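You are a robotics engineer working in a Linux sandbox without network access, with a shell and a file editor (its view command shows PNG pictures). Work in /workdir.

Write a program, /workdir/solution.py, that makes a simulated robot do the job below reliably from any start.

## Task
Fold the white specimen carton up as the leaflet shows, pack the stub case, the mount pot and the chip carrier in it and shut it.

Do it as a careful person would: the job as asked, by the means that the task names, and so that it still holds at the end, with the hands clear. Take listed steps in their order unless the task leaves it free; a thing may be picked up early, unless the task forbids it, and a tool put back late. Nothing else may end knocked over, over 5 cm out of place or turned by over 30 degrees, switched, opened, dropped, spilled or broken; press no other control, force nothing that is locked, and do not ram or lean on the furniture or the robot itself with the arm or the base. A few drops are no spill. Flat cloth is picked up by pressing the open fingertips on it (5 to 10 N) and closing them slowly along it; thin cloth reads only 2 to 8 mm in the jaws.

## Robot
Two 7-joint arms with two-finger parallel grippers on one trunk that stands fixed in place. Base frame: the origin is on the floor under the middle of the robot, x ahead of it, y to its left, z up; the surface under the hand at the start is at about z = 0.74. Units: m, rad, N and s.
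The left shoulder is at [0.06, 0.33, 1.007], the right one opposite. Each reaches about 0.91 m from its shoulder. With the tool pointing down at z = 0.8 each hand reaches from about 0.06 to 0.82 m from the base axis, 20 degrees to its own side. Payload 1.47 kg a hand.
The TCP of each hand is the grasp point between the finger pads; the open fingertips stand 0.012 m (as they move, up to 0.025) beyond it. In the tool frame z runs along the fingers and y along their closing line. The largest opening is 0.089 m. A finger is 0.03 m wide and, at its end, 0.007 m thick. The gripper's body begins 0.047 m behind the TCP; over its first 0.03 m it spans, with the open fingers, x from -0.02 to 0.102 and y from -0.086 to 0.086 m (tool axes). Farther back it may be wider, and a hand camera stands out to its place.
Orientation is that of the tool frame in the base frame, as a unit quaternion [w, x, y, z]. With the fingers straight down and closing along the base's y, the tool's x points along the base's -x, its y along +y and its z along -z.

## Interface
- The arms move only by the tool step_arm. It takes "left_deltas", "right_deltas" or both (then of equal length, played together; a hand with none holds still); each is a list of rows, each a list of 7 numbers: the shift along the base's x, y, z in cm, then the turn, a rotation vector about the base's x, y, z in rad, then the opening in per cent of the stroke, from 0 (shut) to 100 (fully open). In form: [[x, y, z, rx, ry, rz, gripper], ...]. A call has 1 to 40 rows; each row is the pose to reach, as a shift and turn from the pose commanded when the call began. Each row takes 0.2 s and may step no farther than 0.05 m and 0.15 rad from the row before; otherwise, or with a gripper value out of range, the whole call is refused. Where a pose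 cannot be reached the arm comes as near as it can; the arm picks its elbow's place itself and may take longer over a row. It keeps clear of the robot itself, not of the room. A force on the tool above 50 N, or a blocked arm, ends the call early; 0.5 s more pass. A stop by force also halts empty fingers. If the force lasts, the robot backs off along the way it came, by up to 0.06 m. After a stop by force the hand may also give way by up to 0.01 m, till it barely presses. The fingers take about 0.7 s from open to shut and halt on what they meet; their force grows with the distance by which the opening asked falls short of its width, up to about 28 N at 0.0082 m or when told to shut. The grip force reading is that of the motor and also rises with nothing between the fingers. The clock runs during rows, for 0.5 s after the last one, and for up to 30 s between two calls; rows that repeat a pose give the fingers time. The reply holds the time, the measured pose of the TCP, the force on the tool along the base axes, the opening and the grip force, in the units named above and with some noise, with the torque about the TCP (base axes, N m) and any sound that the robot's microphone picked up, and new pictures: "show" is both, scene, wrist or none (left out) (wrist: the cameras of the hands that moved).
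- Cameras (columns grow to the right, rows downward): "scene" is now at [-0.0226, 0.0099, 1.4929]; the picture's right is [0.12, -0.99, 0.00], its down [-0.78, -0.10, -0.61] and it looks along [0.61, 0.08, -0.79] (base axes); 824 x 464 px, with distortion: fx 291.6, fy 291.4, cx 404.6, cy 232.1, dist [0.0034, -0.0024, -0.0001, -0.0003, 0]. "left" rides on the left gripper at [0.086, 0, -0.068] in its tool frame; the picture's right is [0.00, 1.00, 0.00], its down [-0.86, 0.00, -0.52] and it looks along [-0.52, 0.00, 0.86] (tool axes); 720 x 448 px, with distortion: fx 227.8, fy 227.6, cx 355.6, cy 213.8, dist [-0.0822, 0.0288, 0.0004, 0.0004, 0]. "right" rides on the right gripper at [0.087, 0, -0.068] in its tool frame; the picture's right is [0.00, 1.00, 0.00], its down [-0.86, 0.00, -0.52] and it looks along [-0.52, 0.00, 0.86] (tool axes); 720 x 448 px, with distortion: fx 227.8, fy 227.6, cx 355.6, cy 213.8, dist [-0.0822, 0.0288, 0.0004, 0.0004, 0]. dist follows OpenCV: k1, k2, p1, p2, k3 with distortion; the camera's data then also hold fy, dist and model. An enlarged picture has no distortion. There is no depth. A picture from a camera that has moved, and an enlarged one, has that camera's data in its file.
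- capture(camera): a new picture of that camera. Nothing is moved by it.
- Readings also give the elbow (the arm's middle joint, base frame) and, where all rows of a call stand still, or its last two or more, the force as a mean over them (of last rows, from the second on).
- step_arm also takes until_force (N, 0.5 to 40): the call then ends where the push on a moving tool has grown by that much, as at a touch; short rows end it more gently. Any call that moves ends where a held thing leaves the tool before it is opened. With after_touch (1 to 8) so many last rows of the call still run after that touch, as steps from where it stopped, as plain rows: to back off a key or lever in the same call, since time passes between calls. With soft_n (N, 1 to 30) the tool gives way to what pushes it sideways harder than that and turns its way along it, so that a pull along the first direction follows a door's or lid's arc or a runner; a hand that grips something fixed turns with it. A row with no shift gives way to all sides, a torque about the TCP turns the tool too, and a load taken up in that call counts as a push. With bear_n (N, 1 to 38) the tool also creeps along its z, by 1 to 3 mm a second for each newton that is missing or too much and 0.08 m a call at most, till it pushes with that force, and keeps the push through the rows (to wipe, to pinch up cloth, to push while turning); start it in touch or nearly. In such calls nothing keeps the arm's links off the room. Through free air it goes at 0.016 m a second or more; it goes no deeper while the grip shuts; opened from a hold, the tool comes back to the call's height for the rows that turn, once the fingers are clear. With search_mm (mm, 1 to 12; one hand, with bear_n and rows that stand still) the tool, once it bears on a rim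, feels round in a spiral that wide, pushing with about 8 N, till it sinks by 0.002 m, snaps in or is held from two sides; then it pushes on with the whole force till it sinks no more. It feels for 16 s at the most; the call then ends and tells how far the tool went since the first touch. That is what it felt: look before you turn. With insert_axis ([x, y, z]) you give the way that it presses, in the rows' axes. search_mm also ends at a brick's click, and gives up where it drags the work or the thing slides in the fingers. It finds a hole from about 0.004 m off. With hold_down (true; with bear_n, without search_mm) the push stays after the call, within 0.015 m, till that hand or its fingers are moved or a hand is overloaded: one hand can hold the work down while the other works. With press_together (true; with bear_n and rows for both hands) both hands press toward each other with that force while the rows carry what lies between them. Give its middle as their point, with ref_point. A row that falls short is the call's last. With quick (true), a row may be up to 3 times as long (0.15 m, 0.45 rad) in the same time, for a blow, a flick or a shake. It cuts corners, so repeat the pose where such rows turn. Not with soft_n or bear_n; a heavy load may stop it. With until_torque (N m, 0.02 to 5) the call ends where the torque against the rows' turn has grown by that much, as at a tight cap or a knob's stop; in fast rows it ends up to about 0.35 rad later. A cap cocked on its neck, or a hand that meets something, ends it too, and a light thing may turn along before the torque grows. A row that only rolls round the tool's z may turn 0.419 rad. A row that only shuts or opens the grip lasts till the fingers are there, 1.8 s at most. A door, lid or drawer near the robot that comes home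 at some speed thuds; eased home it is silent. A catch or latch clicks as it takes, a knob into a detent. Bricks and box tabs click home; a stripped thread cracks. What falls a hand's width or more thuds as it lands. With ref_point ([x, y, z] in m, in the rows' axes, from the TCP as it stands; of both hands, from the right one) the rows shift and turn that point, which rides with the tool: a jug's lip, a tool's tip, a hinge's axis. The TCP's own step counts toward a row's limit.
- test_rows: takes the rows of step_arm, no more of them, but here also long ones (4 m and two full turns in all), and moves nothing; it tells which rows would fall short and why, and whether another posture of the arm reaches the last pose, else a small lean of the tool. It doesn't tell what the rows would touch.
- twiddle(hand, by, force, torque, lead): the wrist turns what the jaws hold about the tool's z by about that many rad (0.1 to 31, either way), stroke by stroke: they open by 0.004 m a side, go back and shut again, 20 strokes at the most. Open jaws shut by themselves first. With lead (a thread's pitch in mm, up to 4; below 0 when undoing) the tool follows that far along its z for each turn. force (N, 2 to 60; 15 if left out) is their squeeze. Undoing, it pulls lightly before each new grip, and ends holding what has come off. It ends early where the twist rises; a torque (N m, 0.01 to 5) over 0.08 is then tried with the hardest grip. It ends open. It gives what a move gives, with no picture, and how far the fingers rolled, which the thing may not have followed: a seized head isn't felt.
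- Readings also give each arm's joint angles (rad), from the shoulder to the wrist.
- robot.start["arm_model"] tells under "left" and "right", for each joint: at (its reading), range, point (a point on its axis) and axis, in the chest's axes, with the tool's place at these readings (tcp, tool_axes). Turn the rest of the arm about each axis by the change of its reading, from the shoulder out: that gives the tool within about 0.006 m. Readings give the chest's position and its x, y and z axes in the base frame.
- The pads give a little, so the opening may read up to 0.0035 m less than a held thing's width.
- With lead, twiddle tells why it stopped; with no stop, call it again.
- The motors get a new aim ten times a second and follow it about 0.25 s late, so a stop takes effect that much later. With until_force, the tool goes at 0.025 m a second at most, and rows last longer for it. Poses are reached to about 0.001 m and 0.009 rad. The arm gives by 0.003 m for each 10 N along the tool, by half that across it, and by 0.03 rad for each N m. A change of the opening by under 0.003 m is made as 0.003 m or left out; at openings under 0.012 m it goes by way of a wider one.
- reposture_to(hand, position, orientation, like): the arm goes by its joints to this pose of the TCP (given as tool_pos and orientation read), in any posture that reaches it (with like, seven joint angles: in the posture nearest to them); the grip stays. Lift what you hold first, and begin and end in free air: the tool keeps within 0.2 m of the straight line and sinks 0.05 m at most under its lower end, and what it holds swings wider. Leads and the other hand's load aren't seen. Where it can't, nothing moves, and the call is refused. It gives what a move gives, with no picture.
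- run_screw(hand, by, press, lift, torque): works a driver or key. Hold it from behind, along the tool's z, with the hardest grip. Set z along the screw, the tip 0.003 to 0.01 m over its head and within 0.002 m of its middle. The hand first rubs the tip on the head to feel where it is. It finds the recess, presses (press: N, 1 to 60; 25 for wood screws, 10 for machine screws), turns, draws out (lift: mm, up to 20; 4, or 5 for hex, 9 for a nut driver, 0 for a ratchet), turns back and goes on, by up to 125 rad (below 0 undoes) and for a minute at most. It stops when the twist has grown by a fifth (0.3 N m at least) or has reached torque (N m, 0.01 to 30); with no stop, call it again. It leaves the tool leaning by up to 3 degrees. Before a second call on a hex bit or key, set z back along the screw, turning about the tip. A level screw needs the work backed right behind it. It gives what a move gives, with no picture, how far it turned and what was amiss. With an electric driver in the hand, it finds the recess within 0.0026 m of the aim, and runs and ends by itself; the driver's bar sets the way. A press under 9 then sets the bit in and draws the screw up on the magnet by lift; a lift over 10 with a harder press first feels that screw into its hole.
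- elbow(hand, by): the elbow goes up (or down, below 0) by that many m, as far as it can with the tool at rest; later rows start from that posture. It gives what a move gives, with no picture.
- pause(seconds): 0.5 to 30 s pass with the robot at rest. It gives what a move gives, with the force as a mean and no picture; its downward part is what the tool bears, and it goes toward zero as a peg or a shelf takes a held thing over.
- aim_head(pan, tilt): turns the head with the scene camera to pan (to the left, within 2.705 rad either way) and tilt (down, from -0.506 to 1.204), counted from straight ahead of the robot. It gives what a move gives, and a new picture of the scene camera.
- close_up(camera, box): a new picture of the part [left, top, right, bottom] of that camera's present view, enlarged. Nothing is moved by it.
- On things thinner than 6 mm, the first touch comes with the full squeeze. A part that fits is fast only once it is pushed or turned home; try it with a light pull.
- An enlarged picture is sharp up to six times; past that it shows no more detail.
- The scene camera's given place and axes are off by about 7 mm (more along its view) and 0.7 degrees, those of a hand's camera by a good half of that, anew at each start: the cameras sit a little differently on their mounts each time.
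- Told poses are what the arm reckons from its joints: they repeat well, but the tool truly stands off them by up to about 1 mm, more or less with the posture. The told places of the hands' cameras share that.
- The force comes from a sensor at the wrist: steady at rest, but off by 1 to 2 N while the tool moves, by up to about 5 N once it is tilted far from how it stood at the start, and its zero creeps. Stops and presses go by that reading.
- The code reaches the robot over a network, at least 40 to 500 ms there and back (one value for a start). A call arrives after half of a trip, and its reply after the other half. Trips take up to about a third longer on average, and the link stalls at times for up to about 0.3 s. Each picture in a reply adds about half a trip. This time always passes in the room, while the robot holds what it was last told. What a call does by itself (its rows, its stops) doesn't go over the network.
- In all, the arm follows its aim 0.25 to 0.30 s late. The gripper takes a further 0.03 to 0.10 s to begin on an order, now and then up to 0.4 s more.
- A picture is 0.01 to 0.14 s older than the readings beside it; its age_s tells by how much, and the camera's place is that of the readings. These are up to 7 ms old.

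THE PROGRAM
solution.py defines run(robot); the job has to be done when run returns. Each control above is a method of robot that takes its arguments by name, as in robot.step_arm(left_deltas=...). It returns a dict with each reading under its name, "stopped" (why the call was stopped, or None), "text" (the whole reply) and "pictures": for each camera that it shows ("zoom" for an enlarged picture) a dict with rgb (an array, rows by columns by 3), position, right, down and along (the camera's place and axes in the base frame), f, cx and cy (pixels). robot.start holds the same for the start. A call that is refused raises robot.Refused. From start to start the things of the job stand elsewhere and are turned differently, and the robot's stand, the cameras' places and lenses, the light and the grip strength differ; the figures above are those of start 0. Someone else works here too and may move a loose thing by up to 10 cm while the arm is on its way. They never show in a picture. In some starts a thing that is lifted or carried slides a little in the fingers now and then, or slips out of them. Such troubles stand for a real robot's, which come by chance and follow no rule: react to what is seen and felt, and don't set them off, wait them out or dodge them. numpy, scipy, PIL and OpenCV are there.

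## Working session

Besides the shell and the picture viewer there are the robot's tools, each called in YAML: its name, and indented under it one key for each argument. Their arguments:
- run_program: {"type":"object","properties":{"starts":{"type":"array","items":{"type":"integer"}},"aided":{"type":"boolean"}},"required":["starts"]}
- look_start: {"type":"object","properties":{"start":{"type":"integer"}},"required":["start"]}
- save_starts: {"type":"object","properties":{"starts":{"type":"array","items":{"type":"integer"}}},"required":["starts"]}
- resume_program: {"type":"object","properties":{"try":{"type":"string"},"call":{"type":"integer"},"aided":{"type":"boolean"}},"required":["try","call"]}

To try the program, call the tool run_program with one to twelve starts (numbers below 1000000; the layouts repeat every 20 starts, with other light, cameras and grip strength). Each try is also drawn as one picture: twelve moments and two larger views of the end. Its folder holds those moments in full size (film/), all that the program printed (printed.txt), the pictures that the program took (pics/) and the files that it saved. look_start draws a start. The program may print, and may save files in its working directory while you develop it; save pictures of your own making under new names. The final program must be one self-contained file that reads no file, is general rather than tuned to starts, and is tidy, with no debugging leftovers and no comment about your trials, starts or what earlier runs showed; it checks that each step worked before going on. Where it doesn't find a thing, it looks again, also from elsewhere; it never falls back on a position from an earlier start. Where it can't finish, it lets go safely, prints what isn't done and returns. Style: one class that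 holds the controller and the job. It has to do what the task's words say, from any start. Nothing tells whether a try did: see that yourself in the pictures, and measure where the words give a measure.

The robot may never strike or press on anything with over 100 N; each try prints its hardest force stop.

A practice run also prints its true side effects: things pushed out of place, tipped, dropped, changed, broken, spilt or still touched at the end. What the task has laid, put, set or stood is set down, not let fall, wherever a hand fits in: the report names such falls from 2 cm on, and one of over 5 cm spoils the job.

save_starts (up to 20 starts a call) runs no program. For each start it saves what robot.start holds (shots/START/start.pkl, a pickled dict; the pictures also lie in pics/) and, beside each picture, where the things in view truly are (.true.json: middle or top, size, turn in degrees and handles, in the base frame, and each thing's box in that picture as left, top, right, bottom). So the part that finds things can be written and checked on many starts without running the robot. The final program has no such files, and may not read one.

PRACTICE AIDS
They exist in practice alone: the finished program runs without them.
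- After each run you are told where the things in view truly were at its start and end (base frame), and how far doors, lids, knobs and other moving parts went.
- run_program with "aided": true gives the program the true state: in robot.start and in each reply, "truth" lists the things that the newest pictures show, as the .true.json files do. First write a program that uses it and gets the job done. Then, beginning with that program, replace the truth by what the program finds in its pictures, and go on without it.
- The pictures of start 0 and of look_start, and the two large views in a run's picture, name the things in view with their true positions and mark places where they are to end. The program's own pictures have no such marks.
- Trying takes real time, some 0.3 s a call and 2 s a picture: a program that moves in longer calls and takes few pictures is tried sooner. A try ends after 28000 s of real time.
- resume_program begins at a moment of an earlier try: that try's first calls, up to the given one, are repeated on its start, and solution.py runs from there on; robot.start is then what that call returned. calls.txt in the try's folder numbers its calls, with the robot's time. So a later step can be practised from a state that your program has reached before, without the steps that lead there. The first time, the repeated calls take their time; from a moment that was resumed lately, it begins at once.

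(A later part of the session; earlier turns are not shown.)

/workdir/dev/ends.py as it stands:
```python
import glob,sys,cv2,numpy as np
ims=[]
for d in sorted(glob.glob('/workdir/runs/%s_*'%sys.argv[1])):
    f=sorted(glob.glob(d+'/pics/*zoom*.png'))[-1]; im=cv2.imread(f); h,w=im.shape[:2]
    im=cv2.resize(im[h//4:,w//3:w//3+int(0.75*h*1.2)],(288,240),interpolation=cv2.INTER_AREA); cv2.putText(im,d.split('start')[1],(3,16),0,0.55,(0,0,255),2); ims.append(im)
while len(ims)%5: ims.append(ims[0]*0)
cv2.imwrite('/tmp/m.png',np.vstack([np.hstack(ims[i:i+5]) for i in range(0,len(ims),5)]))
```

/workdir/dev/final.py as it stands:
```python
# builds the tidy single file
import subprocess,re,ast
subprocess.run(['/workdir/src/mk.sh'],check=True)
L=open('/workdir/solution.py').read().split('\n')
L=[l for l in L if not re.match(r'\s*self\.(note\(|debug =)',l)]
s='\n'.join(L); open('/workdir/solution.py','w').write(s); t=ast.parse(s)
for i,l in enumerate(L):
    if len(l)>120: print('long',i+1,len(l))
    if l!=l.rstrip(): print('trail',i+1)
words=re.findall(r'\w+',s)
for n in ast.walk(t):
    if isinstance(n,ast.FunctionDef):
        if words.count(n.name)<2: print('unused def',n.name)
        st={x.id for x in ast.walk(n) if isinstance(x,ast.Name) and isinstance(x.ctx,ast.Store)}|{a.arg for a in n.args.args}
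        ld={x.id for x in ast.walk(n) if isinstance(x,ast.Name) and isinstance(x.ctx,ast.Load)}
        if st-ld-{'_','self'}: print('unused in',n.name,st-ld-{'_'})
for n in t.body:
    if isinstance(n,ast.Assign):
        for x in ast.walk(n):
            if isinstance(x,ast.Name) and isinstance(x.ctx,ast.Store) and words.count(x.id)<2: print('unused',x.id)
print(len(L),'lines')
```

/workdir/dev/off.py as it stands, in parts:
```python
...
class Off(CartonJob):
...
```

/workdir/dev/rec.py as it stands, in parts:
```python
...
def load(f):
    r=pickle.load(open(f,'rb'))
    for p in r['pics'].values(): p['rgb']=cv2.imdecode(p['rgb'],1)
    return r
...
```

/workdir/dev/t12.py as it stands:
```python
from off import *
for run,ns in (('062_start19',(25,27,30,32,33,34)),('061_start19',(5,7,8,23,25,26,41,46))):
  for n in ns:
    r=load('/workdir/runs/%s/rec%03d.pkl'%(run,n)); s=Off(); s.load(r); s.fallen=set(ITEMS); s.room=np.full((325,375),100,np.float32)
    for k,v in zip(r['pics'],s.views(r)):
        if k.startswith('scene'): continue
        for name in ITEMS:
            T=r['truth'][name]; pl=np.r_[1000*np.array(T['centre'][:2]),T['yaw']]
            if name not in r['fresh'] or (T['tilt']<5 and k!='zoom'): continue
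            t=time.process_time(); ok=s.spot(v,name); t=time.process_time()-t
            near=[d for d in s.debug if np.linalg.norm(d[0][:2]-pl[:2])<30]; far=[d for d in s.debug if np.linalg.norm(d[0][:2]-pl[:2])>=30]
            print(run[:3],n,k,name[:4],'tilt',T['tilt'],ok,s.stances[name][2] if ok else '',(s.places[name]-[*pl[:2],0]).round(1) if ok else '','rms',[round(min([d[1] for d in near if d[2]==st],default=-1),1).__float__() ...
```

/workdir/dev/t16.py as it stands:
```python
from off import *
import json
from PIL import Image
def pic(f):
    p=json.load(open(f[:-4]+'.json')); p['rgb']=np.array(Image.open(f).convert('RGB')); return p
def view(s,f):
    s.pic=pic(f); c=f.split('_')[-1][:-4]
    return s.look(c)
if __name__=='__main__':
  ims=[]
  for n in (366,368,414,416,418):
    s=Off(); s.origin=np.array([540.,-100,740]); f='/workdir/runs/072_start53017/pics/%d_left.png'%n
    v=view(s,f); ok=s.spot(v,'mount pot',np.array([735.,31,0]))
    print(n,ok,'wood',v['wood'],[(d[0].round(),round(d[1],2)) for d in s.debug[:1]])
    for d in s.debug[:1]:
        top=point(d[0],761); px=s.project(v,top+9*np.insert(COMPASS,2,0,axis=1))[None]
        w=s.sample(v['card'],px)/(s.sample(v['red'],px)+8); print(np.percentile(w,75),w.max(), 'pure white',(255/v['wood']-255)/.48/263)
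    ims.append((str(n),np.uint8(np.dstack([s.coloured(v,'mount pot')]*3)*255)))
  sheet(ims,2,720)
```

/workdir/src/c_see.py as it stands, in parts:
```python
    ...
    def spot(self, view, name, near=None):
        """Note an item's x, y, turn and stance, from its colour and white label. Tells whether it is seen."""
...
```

```bash
cd /workdir/dev; ls -d ../runs/06[0-7]_* | sed 's/.*runs.//' | cut -c1-3 | uniq -c | tr '\n' ' '; echo; python3 t11.py '05[45]' 2>&1 | cut -c1-330 | tail -20; python3 t12.py 2>&1 | tail -30; python3 t16.py 2>&1 | head -1; python3 - <<'E'
from t16 import *
c=pickle.load(open('/tmp/cal_new.pkl','rb'))['072_start53017']
for n in (366,368,378,380,390,392,402,404,414,416,418,428,430,440,442):
    s=Off(); s.origin=c['origin']; s.mounts=c['mounts']; v=view(s,'/workdir/runs/072_start53017/pics/%d_left.png'%n); print(n,s.spot(v,'mount pot',np.array([735.,31,0])) and s.places['mount pot'][:2].round(1),end='; ')
E
```

```text
      1 060       1 061       1 062       1 063       1 064       5 065       1 066       1 067 
('chip carrier', False, np.False_) 50 rms [1.  1.1 0.9] max [1.8 2.4 2.9] fit 0.7 miss [('5_0/39', -1.0), ('5_1/43', 5.2), ('5_6/39', 3.1)]
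('chip carrier', False, np.True_) 11 rms [0.6 3.  0.5] max [0.9 4.3 1.1] fit 0.9 miss []
('chip carrier', True, np.False_) 25 rms [1.  1.3 0.8] max [2.1 2.9 1.5] fit 0.7 miss []
('chip carrier', True, np.True_) 4 rms [2.6 1.9 1.6] max [3.4 2.3 2.4] fit 0.6 miss []
('mount pot', False, np.False_) 43 rms [2.8 3.2 0. ] max [17.3 19.9  0. ] fit 0.7 miss []
('mount pot', False, np.True_) 22 rms [0.6 2.7 0. ] max [1.4 5.4 0. ] fit 0.9 miss []
('mount pot', True, np.False_) 23 rms [1.  0.9 0. ] max [1.8 1.8 0. ] fit 0.7 miss []
('mount pot', True, np.True_) 6 rms [2.3 2.  0. ] max [3.1 3.  0. ] fit 1.4 miss [('4_8/65', 2.4), ('4_9/57', 3.6)]
('stub case', False, np.False_) 29 rms [0.6 0.6 0.4] max [1.6 1.4 1.1] fit 0.8 miss []
('stub case', False, np.True_) 35 rms [2.3 2.5 0.9] max [3.9 4.7 2.4] fit 0.9 miss [('4_12/42', 2.9), ('4_12/52', 5.0), ('5_0/42', 3.0)]
('stub case', True, np.False_) 17 rms [0.6 0.9 0.8] max [1.3 1.7 1.5] fit 0.7 miss []
('stub case', True, np.True_) 12 rms [2.2 1.8 1. ] max [5.3 2.9 3.3] fit 0.8 miss []
mount pot False False 055_start1/rec040 [17. 20.  0.] 0.6
062 25 zoom stub tilt 0 True 2 [ 2.  -1.6 93.7] rms [0.7, 2.7, 6.3] other -1.0 0.2s
062 25 zoom moun tilt 0 True 2 [  2.4  -1.6 920. ] rms [0.6, 2.2, 2.2] other -1.0 0.2s
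062 25 zoom chip tilt 0 True 2 [ 0.9 -1.  98.4] rms [0.6, 0.9, 0.9] other -1.0 0.1s
062 30 zoom stub tilt 0 True 2 [ 2.  -1.6 93.4] rms [0.7, 2.7, 6.3] other -1.0 0.1s
062 30 zoom moun tilt 0 True 2 [   2.1   -1.6 -820. ] rms [0.6, 2.2, 2.2] other 3.9 0.3s
062 30 zoom chip tilt 84 True 0 [ 0.7 -1.6 99.4] rms [6.8, 1.2, 1.2] other -1.0 0.1s
062 32 left chip tilt 84 True 1 [ 0.9 -0.2 96.6] rms [6.8, 1.7, 1.7] other -1.0 0.1s
062 33 right chip tilt 84 True 1 [-0.1  1.2 92.7] rms [6.6, 1.6, 1.6] other -1.0 0.1s
062 34 right chip tilt 84 True 1 [ 0.7  2.1 96.9] rms [4.6, 1.2, 1.2] other -1.0 0.1s
061 5 zoom stub tilt 85 True 1 [  0.4   0.1 176.2] rms [2.0, 0.9, 7.2] other -1.0 0.1s
061 5 zoom moun tilt 0 True 2 [  0.9  -0.5 150. ] rms [0.7, 1.3, 1.3] other -1.0 0.2s
061 5 zoom chip tilt 0 True 2 [ 1.  -0.9 91.4] rms [0.6, 1.2, 1.2] other -1.0 0.1s
061 7 left stub tilt 85 True 1 [  0.2   2.9 173.5] rms [5.8, 1.5, 2.6] other -1.0 0.2s
061 8 left stub tilt 85 True 1 [ 0.4  4.  -6.8] rms [6.9, 1.6, 1.8] other -1.0 0.1s
061 23 zoom stub tilt 85 True 1 [  0.5   0.2 176. ] rms [2.0, 0.9, 7.2] other -1.0 0.1s
061 23 zoom moun tilt 86 True 0 [ 2.2 -1.2 96.6] rms [2.8, 0.9, 0.9] other -1.0 0.2s
061 23 zoom chip tilt 0 True 2 [ 1.  -0.8  1.5] rms [0.6, 1.2, 1.2] other -1.0 0.1s
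061 25 left stub tilt 85 True 1 [ 2.5  0.8 -3.9] rms [2.5, 1.4, 6.4] other -1.0 0.1s
061 25 left moun tilt 86 True 1 [ 3.5 -6.  92. ] rms [3.9, 2.5, 2.5] other 6.5 0.3s
061 26 right stub tilt 85 True 1 [ 0.6  6.2 -3.9] rms [7.7, 2.0, 3.0] other -1.0 0.1s
061 26 right moun tilt 86 True 0 [ 0.9  5.1 96.5] rms [2.7, 1.6, 1.6] other -1.0 0.2s
061 41 zoom stub tilt 85 True 1 [  0.5   0.3 176. ] rms [2.0, 0.9, 7.2] other -1.0 0.2s
061 41 zoom moun tilt 86 True 1 [ 2.1 -1.2 96.4] rms [2.8, 0.9, 0.9] other -1.0 0.2s
061 41 zoom chip tilt 0 True 2 [ 74.   18.5 130.1] rms [-1.0, -1.0, -1.0] other 0.4 0.1s
061 46 left stub tilt 85 True 1 [-0.8 10.2 -6.2] rms [-1.0, 2.1, -1.0] other 10.8 0.2s
061 46 left moun tilt 86 True 1 [ 1.1  5.3 96.6] rms [3.2, 1.4, 1.4] other -1.0 0.2s
061 46 left chip tilt 180 True 2 [0.4 1.6 3.2] rms [0.4, 2.4, 2.4] other -1.0 0.1s
366 True wood (1, 0.8791081309318542, 0.6143456697463989) [(array([  738.,    35., -1470.]), np.float64(1.09))]
366 [734.1  33. ]; 368 [735.1  33.5]; 378 [734.   33.3]; 380 [735.2  33.5]; 390 [734.   33.3]; 392 [734.8  33.6]; 402 [733.6  32.9]; 404 [735.1  33.5]; 414 [734.   32.8]; 416 [734.1  32.5]; 418 [734.9  33.4]; 428 [733.9  32.9]; 430 [734.9  33.3]; 440 [734.2  33.3]; 442 [734.8  33.4]; 
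```

```bash
cd /workdir; cp src/c_see.py /tmp/c_see_new.py; cp dev/src_072/c_see.py src/c_see.py; (cd dev; python3 t11.py '05[45]' 2>&1 | cut -c1-330 | tail -20); cp /tmp/c_see_new.py src/c_see.py; python3 dev/final.py; wc -l solution.py; diff dev/final_072.py solution.py; python3 dev/ends.py 072
```

```text
('chip carrier', False, np.False_) 50 rms [0.9 1.1 0.9] max [1.7 2.4 2.8] fit 0.8 miss [('5_0/39', -1.0), ('5_1/43', 5.2), ('5_6/39', 3.1)]
('chip carrier', False, np.True_) 11 rms [0.6 3.  0.5] max [1.1 4.3 1.2] fit 0.9 miss []
('chip carrier', True, np.False_) 25 rms [1.1 1.3 0.7] max [2.1 3.  1.5] fit 0.8 miss []
('chip carrier', True, np.True_) 4 rms [2.6 1.8 1.6] max [3.4 2.3 2.4] fit 0.6 miss []
('mount pot', False, np.False_) 43 rms [2.8 3.2 0. ] max [17.5 20.   0. ] fit 0.8 miss []
('mount pot', False, np.True_) 22 rms [0.6 2.5 0. ] max [1.4 5.3 0. ] fit 0.8 miss []
('mount pot', True, np.False_) 23 rms [1.  0.9 0. ] max [1.9 2.  0. ] fit 0.7 miss []
('mount pot', True, np.True_) 6 rms [2.2 1.8 0. ] max [3.1 2.7 0. ] fit 1.3 miss [('4_8/65', 2.3), ('4_9/57', 3.7)]
('stub case', False, np.False_) 29 rms [0.6 0.6 0.4] max [1.6 1.4 1.1] fit 0.8 miss []
('stub case', False, np.True_) 35 rms [2.3 2.5 0.9] max [3.9 4.7 2.4] fit 0.9 miss [('4_12/42', 2.9), ('4_12/52', 5.0), ('5_0/42', 3.0)]
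('stub case', True, np.False_) 17 rms [0.6 0.9 0.8] max [1.3 1.7 1.5] fit 0.7 miss []
('stub case', True, np.True_) 12 rms [2.2 1.8 1. ] max [5.3 2.9 3.3] fit 0.8 miss []
mount pot False False 055_start1/rec040 [17. 20.  0.] 0.6
unused def __init__
1284 lines
1283 solution.py
376,378c376,379
<         ratio = cv2.blur(blue, (5, 5)) / cv2.blur(red + 1, (5, 5))
<         wood = float(np.percentile(ratio[red > 50], 7 if at is None else 20))
<         table = (abs(ratio / wood - 1.02) < 0.15) & (red > 40) & (abs(green / (red + 1) / wood ** 0.45 - 1) < 0.15)
---
>         greenness, blueness = (cv2.blur(part, (5, 5)) / cv2.blur(red + 1, (5, 5)) for part in (green, blue))
>         wood_blue = float(np.percentile(blueness[red > 50], 7 if at is None else 20))
>         wood_green = float(np.median(greenness[(abs(blueness / wood_blue - 1) < 0.05) & (red > 50)]))
>         table = (abs(blueness / wood_blue - 1.02) < 0.15) & (abs(greenness / wood_green - 1) < 0.1) & (red > 40)
380c381,382
<                 'wood': wood, 'table': np.float32(table), 'card': np.maximum(blue / wood - red, 0) / 0.48}
---
>                 'wood': (1, wood_green, wood_blue), 'table': np.float32(table),
>                 'card': np.maximum(blue / wood_blue - red, 0) / 0.48}
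559,566d560
<         red = self.top_view(view, view['red'], *MAP)
<         wood = self.top_view(view, view['table'], *MAP) > 0.5
<         wood &= red > 0.62 * np.percentile(red[wood], 85)
<         wood = cv2.morphologyEx(wood.astype(np.uint8), cv2.MORPH_OPEN, np.ones((3, 3)))
<         _, labels, sizes, _ = cv2.connectedComponentsWithStats(wood)
<         table = np.zeros_like(wood)
<         corners = cv2.boxPoints(cv2.minAreaRect(cv2.findNonZero(np.uint8(wood & (sizes[labels, 4] > 1000)))))
<         cv2.fillConvexPoly(table, np.round(corners).astype(np.int32), 1)
572a567,573
>         light = self.top_view(view, view['red'], *MAP) * (self.top_view(view, view['table'], *MAP) > 0.5)
>         light /= np.percentile(light[light > 0], 85)
>         wood, lit = (cv2.morphologyEx(np.uint8(light > low), cv2.MORPH_OPEN, np.ones((3, 3))) for low in (0.62, 0.72))
>         _, labels = cv2.connectedComponents(lit | known)
>         lit &= labels == np.bincount(labels[known]).argmax()
>         table = np.zeros_like(wood)
>         cv2.fillConvexPoly(table, np.round(cv2.boxPoints(cv2.minAreaRect(cv2.findNonZero(lit)))).astype(np.int32), 1)
607,612c608,613
<         """Where a picture has an item's colour."""
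<         red, green, blue = np.moveaxis(view['rgb'] / [1, view['wood'] ** 0.45, view['wood']], -1, 0)
<         tint = 2.7 * green - 1.7 * red - blue  # zero for wood and for white, so a gloss does not hide it
<         return np.float32({'stub case': (blue > 2 * red + 10) & (blue > 1.4 * green),
<                            'mount pot': (tint > 0.22 * red + 8) & (blue < red) & (green < 1.35 * red),
<                            'chip carrier': (tint > 0.5 * red + 8) & (green > 1.42 * red + 5) & (blue < 1.3 * green),
---
>         """Where a picture has an item's colour, judged against the table's wood."""
>         red, green, blue = np.moveaxis(view['rgb'] / view['wood'], -1, 0)
>         tint = cv2.blur(2.7 * green - 1.7 * red - blue, (3, 3))  # zero for wood and white, so gloss does not hide it
>         return np.float32({'stub case': (blue > 2 * red + 10) & (blue > 1.48 * green),
>                            'mount pot': (tint > 0.14 * red + 10) & (blue < red) & (green < 1.27 * red),
>                            'chip carrier': (tint > 0.3 * red + 8) & (green > 1.34 * red + 5) & (blue < 1.4 * green),
```

View /tmp/m.png

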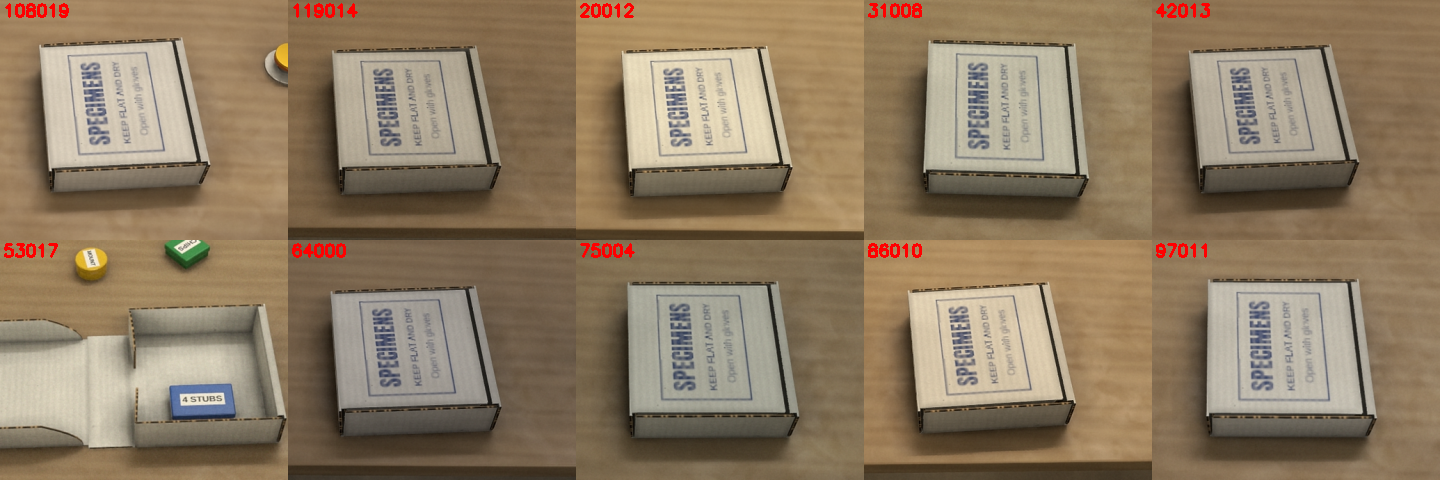

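```bash
cd /workdir; cp solution.py dev/final_073.py
```

```text
(no output)
```

run_program:
  starts: [53017,130009,141018,152014,163001,174002,185003,196005,207006,218007,229016]

```text
start 53017: the program ran to its end; ended at 806 s after 418 calls; force stops 0; side effects: none; picture: runs/073_start53017/film.png
truly, at the start (base frame, m): white specimen carton middle [0.55, -0.048, 0.741], turned 7.0 degrees; stub case middle [0.736, 0.12, 0.75], turned -154.0 degrees; white specimen carton inside top [0.55, -0.046, 0.743], turned 7.0 degrees; mount pot middle [0.735, 0.031, 0.75], turned -167.0 degrees; chip carrier middle [0.762, -0.096, 0.749], turned 130.0 degrees; white specimen carton left front ear middle [0.459, -0.168, 0.741], turned to -0.0 degrees (shut 90.0, open 0.0); white specimen carton inner wall middle [0.571, -0.207, 0.741], turned to 0.0 degrees (shut 90.0, open 0.0); white specimen carton wall top middle [0.567, -0.18, 0.741], turned to 0.0 degrees (shut 90.0, open 0.0); white specimen carton front wall middle [0.564, -0.153, 0.741], turned to -0.0 degrees (shut 90.0, open 0.0); white specimen carton left side middle [0.446, -0.061, 0.741], turned to -0.0 degrees (shut 90.0, open 0.0); white specimen carton left lid wing middle [0.429, 0.148, 0.741], turned to 0.0 degrees (shut 90.0, open 0.0); white specimen carton lid middle [0.525, 0.157, 0.741], turned to 0.0 degrees (shut 90.0, open 0.0); white specimen carton right front ear middle [0.669, -0.141, 0.741], turned to -0.0 degrees (shut 90.0, open 0.0); white specimen carton lid flap middle [0.512, 0.252, 0.741], turned to -0.0 degrees (shut 90.0, open 0.0); white specimen carton left back ear middle [0.433, 0.043, 0.741], turned to 0.0 degrees (shut 90.0, open 0.0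); white specimen carton back wall middle [0.537, 0.057, 0.741], turned to 0.0 degrees (shut 90.0, open 0.0)
truly, at the end (base frame, m): white specimen carton middle [0.503, -0.101, 0.741], turned 3.0 degrees; stub case middle [0.468, -0.103, 0.753], turned -87.0 degrees; white specimen carton inside top [0.503, -0.1, 0.743], turned 3.0 degrees; mount pot middle [0.535, -0.071, 0.753], turned 171.0 degrees; chip carrier middle [0.538, -0.125, 0.752], turned -177.0 degrees; white specimen carton left front ear middle [0.455, -0.182, 0.766], turned to 89.6 degrees (shut 90.0, open 0.0); white specimen carton wall top middle [0.507, -0.18, 0.789], turned to 93.2 degrees (shut 90.0, open 0.0); white specimen carton front wall middle [0.507, -0.183, 0.766], turned to 89.4 degrees (shut 90.0, open 0.0); white specimen carton lid flap middle [0.507, -0.172, 0.77], turned to 87.1 degrees (shut 90.0, open 0.0); white specimen carton inner wall middle [0.507, -0.176, 0.765], turned to 85.9 degrees (shut 90.0, open 0.0); white specimen carton left side middle [0.421, -0.106, 0.766], turned to 89.6 degrees (shut 90.0, open 0.0); white specimen carton left lid wing middle [0.426, -0.101, 0.771], turned to 90.6 degrees (shut 90.0, open 0.0); white specimen carton right front ear middle [0.559, -0.177, 0.766], turned to 89.6 degrees (shut 90.0, open 0.0); white specimen carton lid middle [0.503, -0.094, 0.79], turned to 92.5 degrees (shut 90.0, open 0.0); white specimen carton left back ear middle [0.444, -0.026, 0.766], turned to 89.9 degrees (shut 90.0, open 0.0); new target middle [0.69, -0.42, 0.759], turned -90.0 degrees
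truly, parts that move: white specimen carton left front ear turns from 90 (shut) to 0 (open) degrees: -0 at the start, -2.9 to 156.1 on the way, 89.6 at the end; white specimen carton inner wall turns from 90 (shut) to 0 (open) degrees: 0 at the start, 0 to 109.6 on the way, 85.9 at the end; white specimen carton wall top turns from 90 (shut) to 0 (open) degrees: 0 at the start, -0.1 to 96.6 on the way, 93.2 at the end; white specimen carton front wall turns from 90 (shut) to 0 (open) degrees: -0 at the start, -3.2 to 94.1 on the way, 89.4 at the end; white specimen carton left side turns from 90 (shut) to 0 (open) degrees: -0 at the start, -0 to 136.1 on the way, 89.6 at the end; white specimen carton left lid wing turns from 90 (shut) to 0 (open) degrees: 0 at the start, -0.1 to 170.1 on the way, 90.6 at the end; white specimen carton lid turns from 90 (shut) to 0 (open) degrees: 0 at the start, -0.2 to 92.5 on the way, 92.5 at the end; white specimen carton right front ear turns from 90 (shut) to 0 (open) degrees: -0 at the start, -2 to 157.2 on the way, 89.6 at the end
The carton is packed and shut.

start 130009: the program ran to its end; ended at 702 s after 402 calls; force stops 0; side effects: none; picture: runs/073_start130009/film.png
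truly, at the start (base frame, m): white specimen carton middle [0.355, -0.035, 0.741], turned -12.0 degrees; stub case middle [0.541, 0.024, 0.75], turned -11.0 degrees; white specimen carton inside top [0.355, -0.033, 0.743], turned -12.0 degrees; mount pot middle [0.546, 0.26, 0.75], turned -21.0 degrees; chip carrier middle [0.566, 0.138, 0.749], turned 62.0 degrees; white specimen carton right side middle [0.458, -0.056, 0.741], turned to -0.0 degrees (shut 90.0, open 0.0); white specimen carton right front ear middle [0.437, -0.161, 0.741], turned to -0.0 degrees (shut 90.0, open 0.0); white specimen carton lid flap middle [0.416, 0.261, 0.741], turned to -0.0 degrees (shut 90.0, open 0.0); white specimen carton front wall middle [0.334, -0.138, 0.741], turned to -0.0 degrees (shut 90.0, open 0.0); white specimen carton wall top middle [0.328, -0.165, 0.741], turned to 0.0 degrees (shut 90.0, open 0.0); white specimen carton right back ear middle [0.479, 0.047, 0.741], turned to 0.0 degrees (shut 90.0, open 0.0); white specimen carton lid middle [0.397, 0.167, 0.741], turned to 0.0 degrees (shut 90.0, open 0.0); white specimen carton left lid wing middle [0.304, 0.19, 0.741], turned to 0.0 degrees (shut 90.0, open 0.0); white specimen carton inner wall middle [0.323, -0.191, 0.741], turned to 0.0 degrees (shut 90.0, open 0.0); white specimen carton back wall middle [0.376, 0.069, 0.741], turned to 0.0 degrees (shut 90.0, open 0.0); white specimen carton right lid wing middle [0.491, 0.151, 0.741], turned to 0.0 degrees (shut 90.0, open 0.0)
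truly, at the end (base frame, m): white specimen carton middle [0.395, -0.132, 0.741], turned 2.0 degrees; stub case middle [0.36, -0.132, 0.753], turned 92.0 degrees; white specimen carton inside top [0.395, -0.13, 0.743], turned 2.0 degrees; mount pot middle [0.428, -0.102, 0.753], turned -19.0 degrees; chip carrier middle [0.43, -0.158, 0.752], turned 92.0 degrees; white specimen carton wall top middle [0.398, -0.21, 0.789], turned to 94.0 degrees (shut 90.0, open 0.0); white specimen carton left front ear middle [0.345, -0.212, 0.766], turned to 89.6 degrees (shut 90.0, open 0.0); white specimen carton front wall middle [0.398, -0.214, 0.766], turned to 89.4 degrees (shut 90.0, open 0.0); white specimen carton inner wall middle [0.397, -0.206, 0.765], turned to 85.2 degrees (shut 90.0, open 0.0); white specimen carton lid flap middle [0.397, -0.202, 0.767], turned to 86.0 degrees (shut 90.0, open 0.0); white specimen carton right front ear middle [0.45, -0.208, 0.766], turned to 89.6 degrees (shut 90.0, open 0.0); new target middle [0.54, -0.42, 0.759], turned -90.0 degrees; white specimen carton left side middle [0.313, -0.135, 0.766], turned to 89.7 degrees (shut 90.0, open 0.0); white specimen carton left lid wing middle [0.318, -0.13, 0.769], turned to 90.1 degrees (shut 90.0, open 0.0); white specimen carton lid middle [0.395, -0.125, 0.788], turned to 93.7 degrees (shut 90.0, open 0.0); white specimen carton right lid wing middle [0.471, -0.125, 0.769], turned to 91.3 degrees (shut 90.0, open 0.0)
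truly, parts that move: white specimen carton right side turns from 90 (shut) to 0 (open) degrees: -0 at the start, -0 to 136.5 on the way, 89.7 at the end; white specimen carton right front ear turns from 90 (shut) to 0 (open) degrees: -0 at the start, -3.7 to 156.5 on the way, 89.6 at the end; white specimen carton lid flap turns from 90 (shut) to 0 (open) degrees: -0 at the start, -0 to 136.8 on the way, 86 at the end; white specimen carton front wall turns from 90 (shut) to 0 (open) degrees: -0 at the start, -1.8 to 91.5 on the way, 89.4 at the end; white specimen carton wall top turns from 90 (shut) to 0 (open) degrees: 0 at the start, -0.2 to 98.2 on the way, 94 at the end; white specimen carton right back ear turns from 90 (shut) to 0 (open) degrees: 0 at the start, -3.7 to 172 on the way, 89.4 at the end; white specimen carton lid turns from 90 (shut) to 0 (open) degrees: 0 at the start, -0.1 to 93.7 on the way, 93.7 at the end; white specimen carton left lid wing turns from 90 (shut) to 0 (open) degrees: 0 at the start, 0 to 171.2 on the way, 90.1 at the end
The carton is packed and shut.

start 141018: the program ran to its end; ended at 804 s after 403 calls; force stops 0; side effects: none; picture: runs/073_start141018/film.png
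truly, at the start (base frame, m): white specimen carton middle [0.382, -0.023, 0.741], turned 9.0 degrees; stub case middle [0.615, 0.123, 0.75], turned 120.0 degrees; white specimen carton inside top [0.381, -0.022, 0.743], turned 9.0 degrees; mount pot middle [0.516, -0.23, 0.75], turned 88.0 degrees; chip carrier middle [0.614, -0.146, 0.749], turned -75.0 degrees; new target middle [0.54, -0.47, 0.759], turned -90.0 degrees; white specimen carton inner wall middle [0.407, -0.181, 0.741], turned to 0.0 degrees (shut 90.0, open 0.0); white specimen carton right lid wing middle [0.443, 0.198, 0.741], turned to 0.0 degrees (shut 90.0, open 0.0); white specimen carton wall top middle [0.403, -0.155, 0.741], turned to 0.0 degrees (shut 90.0, open 0.0); white specimen carton right front ear middle [0.503, -0.113, 0.741], turned to -0.0 degrees (shut 90.0, open 0.0); white specimen carton lid middle [0.349, 0.18, 0.741], turned to 0.0 degrees (shut 90.0, open 0.0); white specimen carton right back ear middle [0.469, 0.097, 0.741], turned to 0.0 degrees (shut 90.0, open 0.0); white specimen carton back wall middle [0.365, 0.081, 0.741], turned to 0.0 degrees (shut 90.0, open 0.0); white specimen carton front wall middle [0.399, -0.128, 0.741], turned to -0.0 degrees (shut 90.0, open 0.0); white specimen carton lid flap middle [0.334, 0.275, 0.741], turned to -0.0 degrees (shut 90.0, open 0.0); white specimen carton left lid wing middle [0.254, 0.168, 0.741], turned to 0.0 degrees (shut 90.0, open 0.0)
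truly, at the end (base frame, m): white specimen carton middle [0.408, -0.055, 0.741], turned 0.0 degrees; stub case middle [0.373, -0.055, 0.753], turned 90.0 degrees; white specimen carton inside top [0.408, -0.054, 0.743], turned 0.0 degrees; mount pot middle [0.441, -0.024, 0.753], turned 93.0 degrees; chip carrier middle [0.441, -0.081, 0.752], turned -180.0 degrees; white specimen carton wall top middle [0.408, -0.134, 0.789], turned to 93.1 degrees (shut 90.0, open 0.0); new target middle [0.54, -0.47, 0.759], turned -90.0 degrees; white specimen carton front wall middle [0.408, -0.137, 0.766], turned to 89.4 degrees (shut 90.0, open 0.0); white specimen carton inner wall middle [0.408, -0.13, 0.765], turned to 86.1 degrees (shut 90.0, open 0.0); white specimen carton lid flap middle [0.408, -0.126, 0.768], turned to 86.8 degrees (shut 90.0, open 0.0); white specimen carton right front ear middle [0.46, -0.134, 0.766], turned to 89.6 degrees (shut 90.0, open 0.0); white specimen carton left side middle [0.326, -0.056, 0.766], turned to 89.6 degrees (shut 90.0, open 0.0); white specimen carton left lid wing middle [0.331, -0.052, 0.77], turned to 90.5 degrees (shut 90.0, open 0.0); white specimen carton lid middle [0.408, -0.048, 0.789], turned to 92.9 degrees (shut 90.0, open 0.0); white specimen carton left back ear middle [0.353, 0.022, 0.766], turned to 91.8 degrees (shut 90.0, open 0.0); white specimen carton back wall middle [0.407, 0.027, 0.766], turned to 87.7 degrees (shut 90.0, open 0.0)
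truly, parts that move: white specimen carton inner wall turns from 90 (shut) to 0 (open) degrees: 0 at the start, 0 to 109.7 on the way, 86.1 at the end; white specimen carton right lid wing turns from 90 (shut) to 0 (open) degrees: 0 at the start, 0 to 172 on the way, 91.8 at the end; white specimen carton wall top turns from 90 (shut) to 0 (open) degrees: 0 at the start, -0.2 to 98.3 on the way, 93.1 at the end; white specimen carton right front ear turns from 90 (shut) to 0 (open) degrees: -0 at the start, -4.4 to 156 on the way, 89.6 at the end; white specimen carton lid turns from 90 (shut) to 0 (open) degrees: 0 at the start, -0.2 to 92.9 on the way, 92.9 at the end; white specimen carton right back ear turns from 90 (shut) to 0 (open) degrees: 0 at the start, -4.4 to 172 on the way, 91.8 at the end; white specimen carton back wall turns from 90 (shut) to 0 (open) degrees: 0 at the start, -1 to 90.9 on the way, 87.7 at the end; white specimen carton front wall turns from 90 (shut) to 0 (open) degrees: -0 at the start, -1.2 to 90.5 on the way, 89.4 at the end
The carton is packed and shut.

start 152014: the program ran to its end; ended at 857 s after 417 calls; force stops 0; side effects: none; picture: runs/073_start152014/film.png
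truly, at the start (base frame, m): white specimen carton middle [0.551, 0.079, 0.741], turned 15.0 degrees; stub case middle [0.76, 0.095, 0.75], turned 41.0 degrees; white specimen carton inside top [0.55, 0.081, 0.743], turned 15.0 degrees; mount pot middle [0.724, 0.186, 0.75], turned 68.0 degrees; chip carrier middle [0.682, -0.188, 0.749], turned 178.0 degrees; white specimen carton left lid wing middle [0.403, 0.256, 0.741], turned to 0.0 degrees (shut 90.0, open 0.0); white specimen carton left front ear middle [0.477, -0.052, 0.741], turned to -0.0 degrees (shut 90.0, open 0.0); white specimen carton left back ear middle [0.421, 0.153, 0.741], turned to 0.0 degrees (shut 90.0, open 0.0); white specimen carton lid middle [0.496, 0.278, 0.741], turned to 0.0 degrees (shut 90.0, open 0.0); white specimen carton back wall middle [0.522, 0.181, 0.741], turned to 0.0 degrees (shut 90.0, open 0.0); white specimen carton inner wall middle [0.593, -0.075, 0.741], turned to 0.0 degrees (shut 90.0, open 0.0); white specimen carton lid flap middle [0.47, 0.371, 0.741], turned to -0.0 degrees (shut 90.0, open 0.0); white specimen carton wall top middle [0.586, -0.049, 0.741], turned to 0.0 degrees (shut 90.0, open 0.0); white specimen carton left side middle [0.449, 0.051, 0.741], turned to -0.0 degrees (shut 90.0, open 0.0); white specimen carton front wall middle [0.579, -0.023, 0.741], turned to -0.0 degrees (shut 90.0, open 0.0); white specimen carton right lid wing middle [0.587, 0.307, 0.741], turned to 0.0 degrees (shut 90.0, open 0.0)
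truly, at the end (base frame, m): white specimen carton middle [0.508, -0.099, 0.741], turned 3.0 degrees; stub case middle [0.474, -0.101, 0.753], turned 93.0 degrees; white specimen carton inside top [0.508, -0.097, 0.743], turned 3.0 degrees; mount pot middle [0.541, -0.069, 0.753], turned 61.0 degrees; chip carrier middle [0.543, -0.121, 0.752], turned -176.0 degrees; white specimen carton left front ear middle [0.46, -0.18, 0.766], turned to 89.6 degrees (shut 90.0, open 0.0); white specimen carton wall top middle [0.513, -0.177, 0.789], turned to 93.3 degrees (shut 90.0, open 0.0); white specimen carton front wall middle [0.513, -0.181, 0.766], turned to 89.4 degrees (shut 90.0, open 0.0); white specimen carton inner wall middle [0.513, -0.173, 0.765], turned to 85.9 degrees (shut 90.0, open 0.0); white specimen carton lid flap middle [0.512, -0.169, 0.77], turned to 87.1 degrees (shut 90.0, open 0.0); white specimen carton left side middle [0.427, -0.104, 0.766], turned to 89.6 degrees (shut 90.0, open 0.0); white specimen carton left lid wing middle [0.432, -0.099, 0.771], turned to 92.3 degrees (shut 90.0, open 0.0); white specimen carton right front ear middle [0.565, -0.174, 0.766], turned to 89.6 degrees (shut 90.0, open 0.0); white specimen carton lid middle [0.508, -0.092, 0.79], turned to 92.5 degrees (shut 90.0, open 0.0); white specimen carton left back ear middle [0.449, -0.024, 0.766], turned to 90.0 degrees (shut 90.0, open 0.0); new target middle [0.69, -0.42, 0.759], turned -90.0 degrees
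truly, parts that move: white specimen carton left lid wing turns from 90 (shut) to 0 (open) degrees: 0 at the start, -0.1 to 171.9 on the way, 92.3 at the end; white specimen carton left front ear turns from 90 (shut) to 0 (open) degrees: -0 at the start, -2.7 to 157.7 on the way, 89.6 at the end; white specimen carton left back ear turns from 90 (shut) to 0 (open) degrees: 0 at the start, -2.6 to 172 on the way, 90 at the end; white specimen carton lid turns from 90 (shut) to 0 (open) degrees: 0 at the start, -0.2 to 92.5 on the way, 92.5 at the end; white specimen carton back wall turns from 90 (shut) to 0 (open) degrees: 0 at the start, -1.6 to 90.9 on the way, 87.4 at the end; white specimen carton inner wall turns from 90 (shut) to 0 (open) degrees: 0 at the start, 0 to 110.1 on the way, 85.9 at the end; white specimen carton lid flap turns from 90 (shut) to 0 (open) degrees: -0 at the start, -0 to 136.7 on the way, 87.1 at the end; white specimen carton wall top turns from 90 (shut) to 0 (open) degrees: 0 at the start, -0.1 to 98.2 on the way, 93.3 at the end
The carton is packed and shut.

start 163001: the program ran to its end; ended at 732 s after 403 calls; force stops 0; side effects: none; picture: runs/073_start163001/film.png
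truly, at the start (base frame, m): white specimen carton middle [0.428, 0.057, 0.741], turned -11.0 degrees; stub case middle [0.67, 0.15, 0.75], turned 135.0 degrees; white specimen carton inside top [0.428, 0.059, 0.743], turned -11.0 degrees; mount pot middle [0.644, -0.021, 0.75], turned 17.0 degrees; chip carrier middle [0.652, -0.13, 0.749], turned 96.0 degrees; white specimen carton back wall middle [0.448, 0.161, 0.741], turned to 0.0 degrees (shut 90.0, open 0.0); white specimen carton left back ear middle [0.344, 0.18, 0.741], turned to 0.0 degrees (shut 90.0, open 0.0); white specimen carton lid middle [0.466, 0.26, 0.741], turned to 0.0 degrees (shut 90.0, open 0.0); white specimen carton inner wall middle [0.399, -0.1, 0.741], turned to 0.0 degrees (shut 90.0, open 0.0); white specimen carton wall top middle [0.404, -0.074, 0.741], turned to 0.0 degrees (shut 90.0, open 0.0); white specimen carton left lid wing middle [0.373, 0.281, 0.741], turned to 0.0 degrees (shut 90.0, open 0.0); white specimen carton right back ear middle [0.551, 0.141, 0.741], turned to 0.0 degrees (shut 90.0, open 0.0); white specimen carton front wall middle [0.409, -0.047, 0.741], turned to -0.0 degrees (shut 90.0, open 0.0); white specimen carton right front ear middle [0.512, -0.068, 0.741], turned to -0.0 degrees (shut 90.0, open 0.0); white specimen carton left side middle [0.324, 0.077, 0.741], turned to -0.0 degrees (shut 90.0, open 0.0); white specimen carton right lid wing middle [0.56, 0.246, 0.741], turned to 0.0 degrees (shut 90.0, open 0.0)
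truly, at the end (base frame, m): white specimen carton middle [0.456, -0.081, 0.741], turned -2.0 degrees; stub case middle [0.421, -0.08, 0.753], turned 88.0 degrees; white specimen carton inside top [0.456, -0.079, 0.743], turned -2.0 degrees; mount pot middle [0.49, -0.051, 0.753], turned 14.0 degrees; chip carrier middle [0.488, -0.107, 0.752], turned 88.0 degrees; white specimen carton wall top middle [0.454, -0.159, 0.789], turned to 92.4 degrees (shut 90.0, open 0.0); white specimen carton front wall middle [0.453, -0.163, 0.766], turned to 89.4 degrees (shut 90.0, open 0.0); white specimen carton inner wall middle [0.454, -0.156, 0.766], turned to 86.8 degrees (shut 90.0, open 0.0); white specimen carton lid flap middle [0.454, -0.151, 0.768], turned to 86.5 degrees (shut 90.0, open 0.0); new target middle [0.59, -0.42, 0.759], turned -90.0 degrees; white specimen carton right front ear middle [0.506, -0.161, 0.766], turned to 89.6 degrees (shut 90.0, open 0.0); white specimen carton left side middle [0.374, -0.079, 0.766], turned to 89.5 degrees (shut 90.0, open 0.0); white specimen carton left lid wing middle [0.378, -0.075, 0.77], turned to 88.1 degrees (shut 90.0, open 0.0); white specimen carton lid middle [0.456, -0.074, 0.789], turned to 93.2 degrees (shut 90.0, open 0.0); white specimen carton right lid wing middle [0.533, -0.079, 0.77], turned to 90.3 degrees (shut 90.0, open 0.0); white specimen carton right side middle [0.537, -0.083, 0.766], turned to 89.5 degrees (shut 90.0, open 0.0)
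truly, parts that move: white specimen carton back wall turns from 90 (shut) to 0 (open) degrees: 0 at the start, -1.5 to 90.8 on the way, 87.4 at the end; white specimen carton left back ear turns from 90 (shut) to 0 (open) degrees: 0 at the start, -0.8 to 172 on the way, 89.4 at the end; white specimen carton lid turns from 90 (shut) to 0 (open) degrees: 0 at the start, -0.2 to 93.2 on the way, 93.2 at the end; white specimen carton inner wall turns from 90 (shut) to 0 (open) degrees: 0 at the start, 0 to 110.1 on the way, 86.8 at the end; white specimen carton wall top turns from 90 (shut) to 0 (open) degrees: 0 at the start, -0.1 to 98.1 on the way, 92.4 at the end; white specimen carton left lid wing turns from 90 (shut) to 0 (open) degrees: 0 at the start, 0 to 167.6 on the way, 88.1 at the end; white specimen carton right back ear turns from 90 (shut) to 0 (open) degrees: 0 at the start, -3.7 to 172 on the way, 89.4 at the end; white specimen carton front wall turns from 90 (shut) to 0 (open) degrees: -0 at the start, -1.4 to 90.6 on the way, 89.4 at the end
The carton is packed and shut.

start 174002: the program ran to its end; ended at 717 s after 402 calls; force stops 0; side effects: none; picture: runs/073_start174002/film.png
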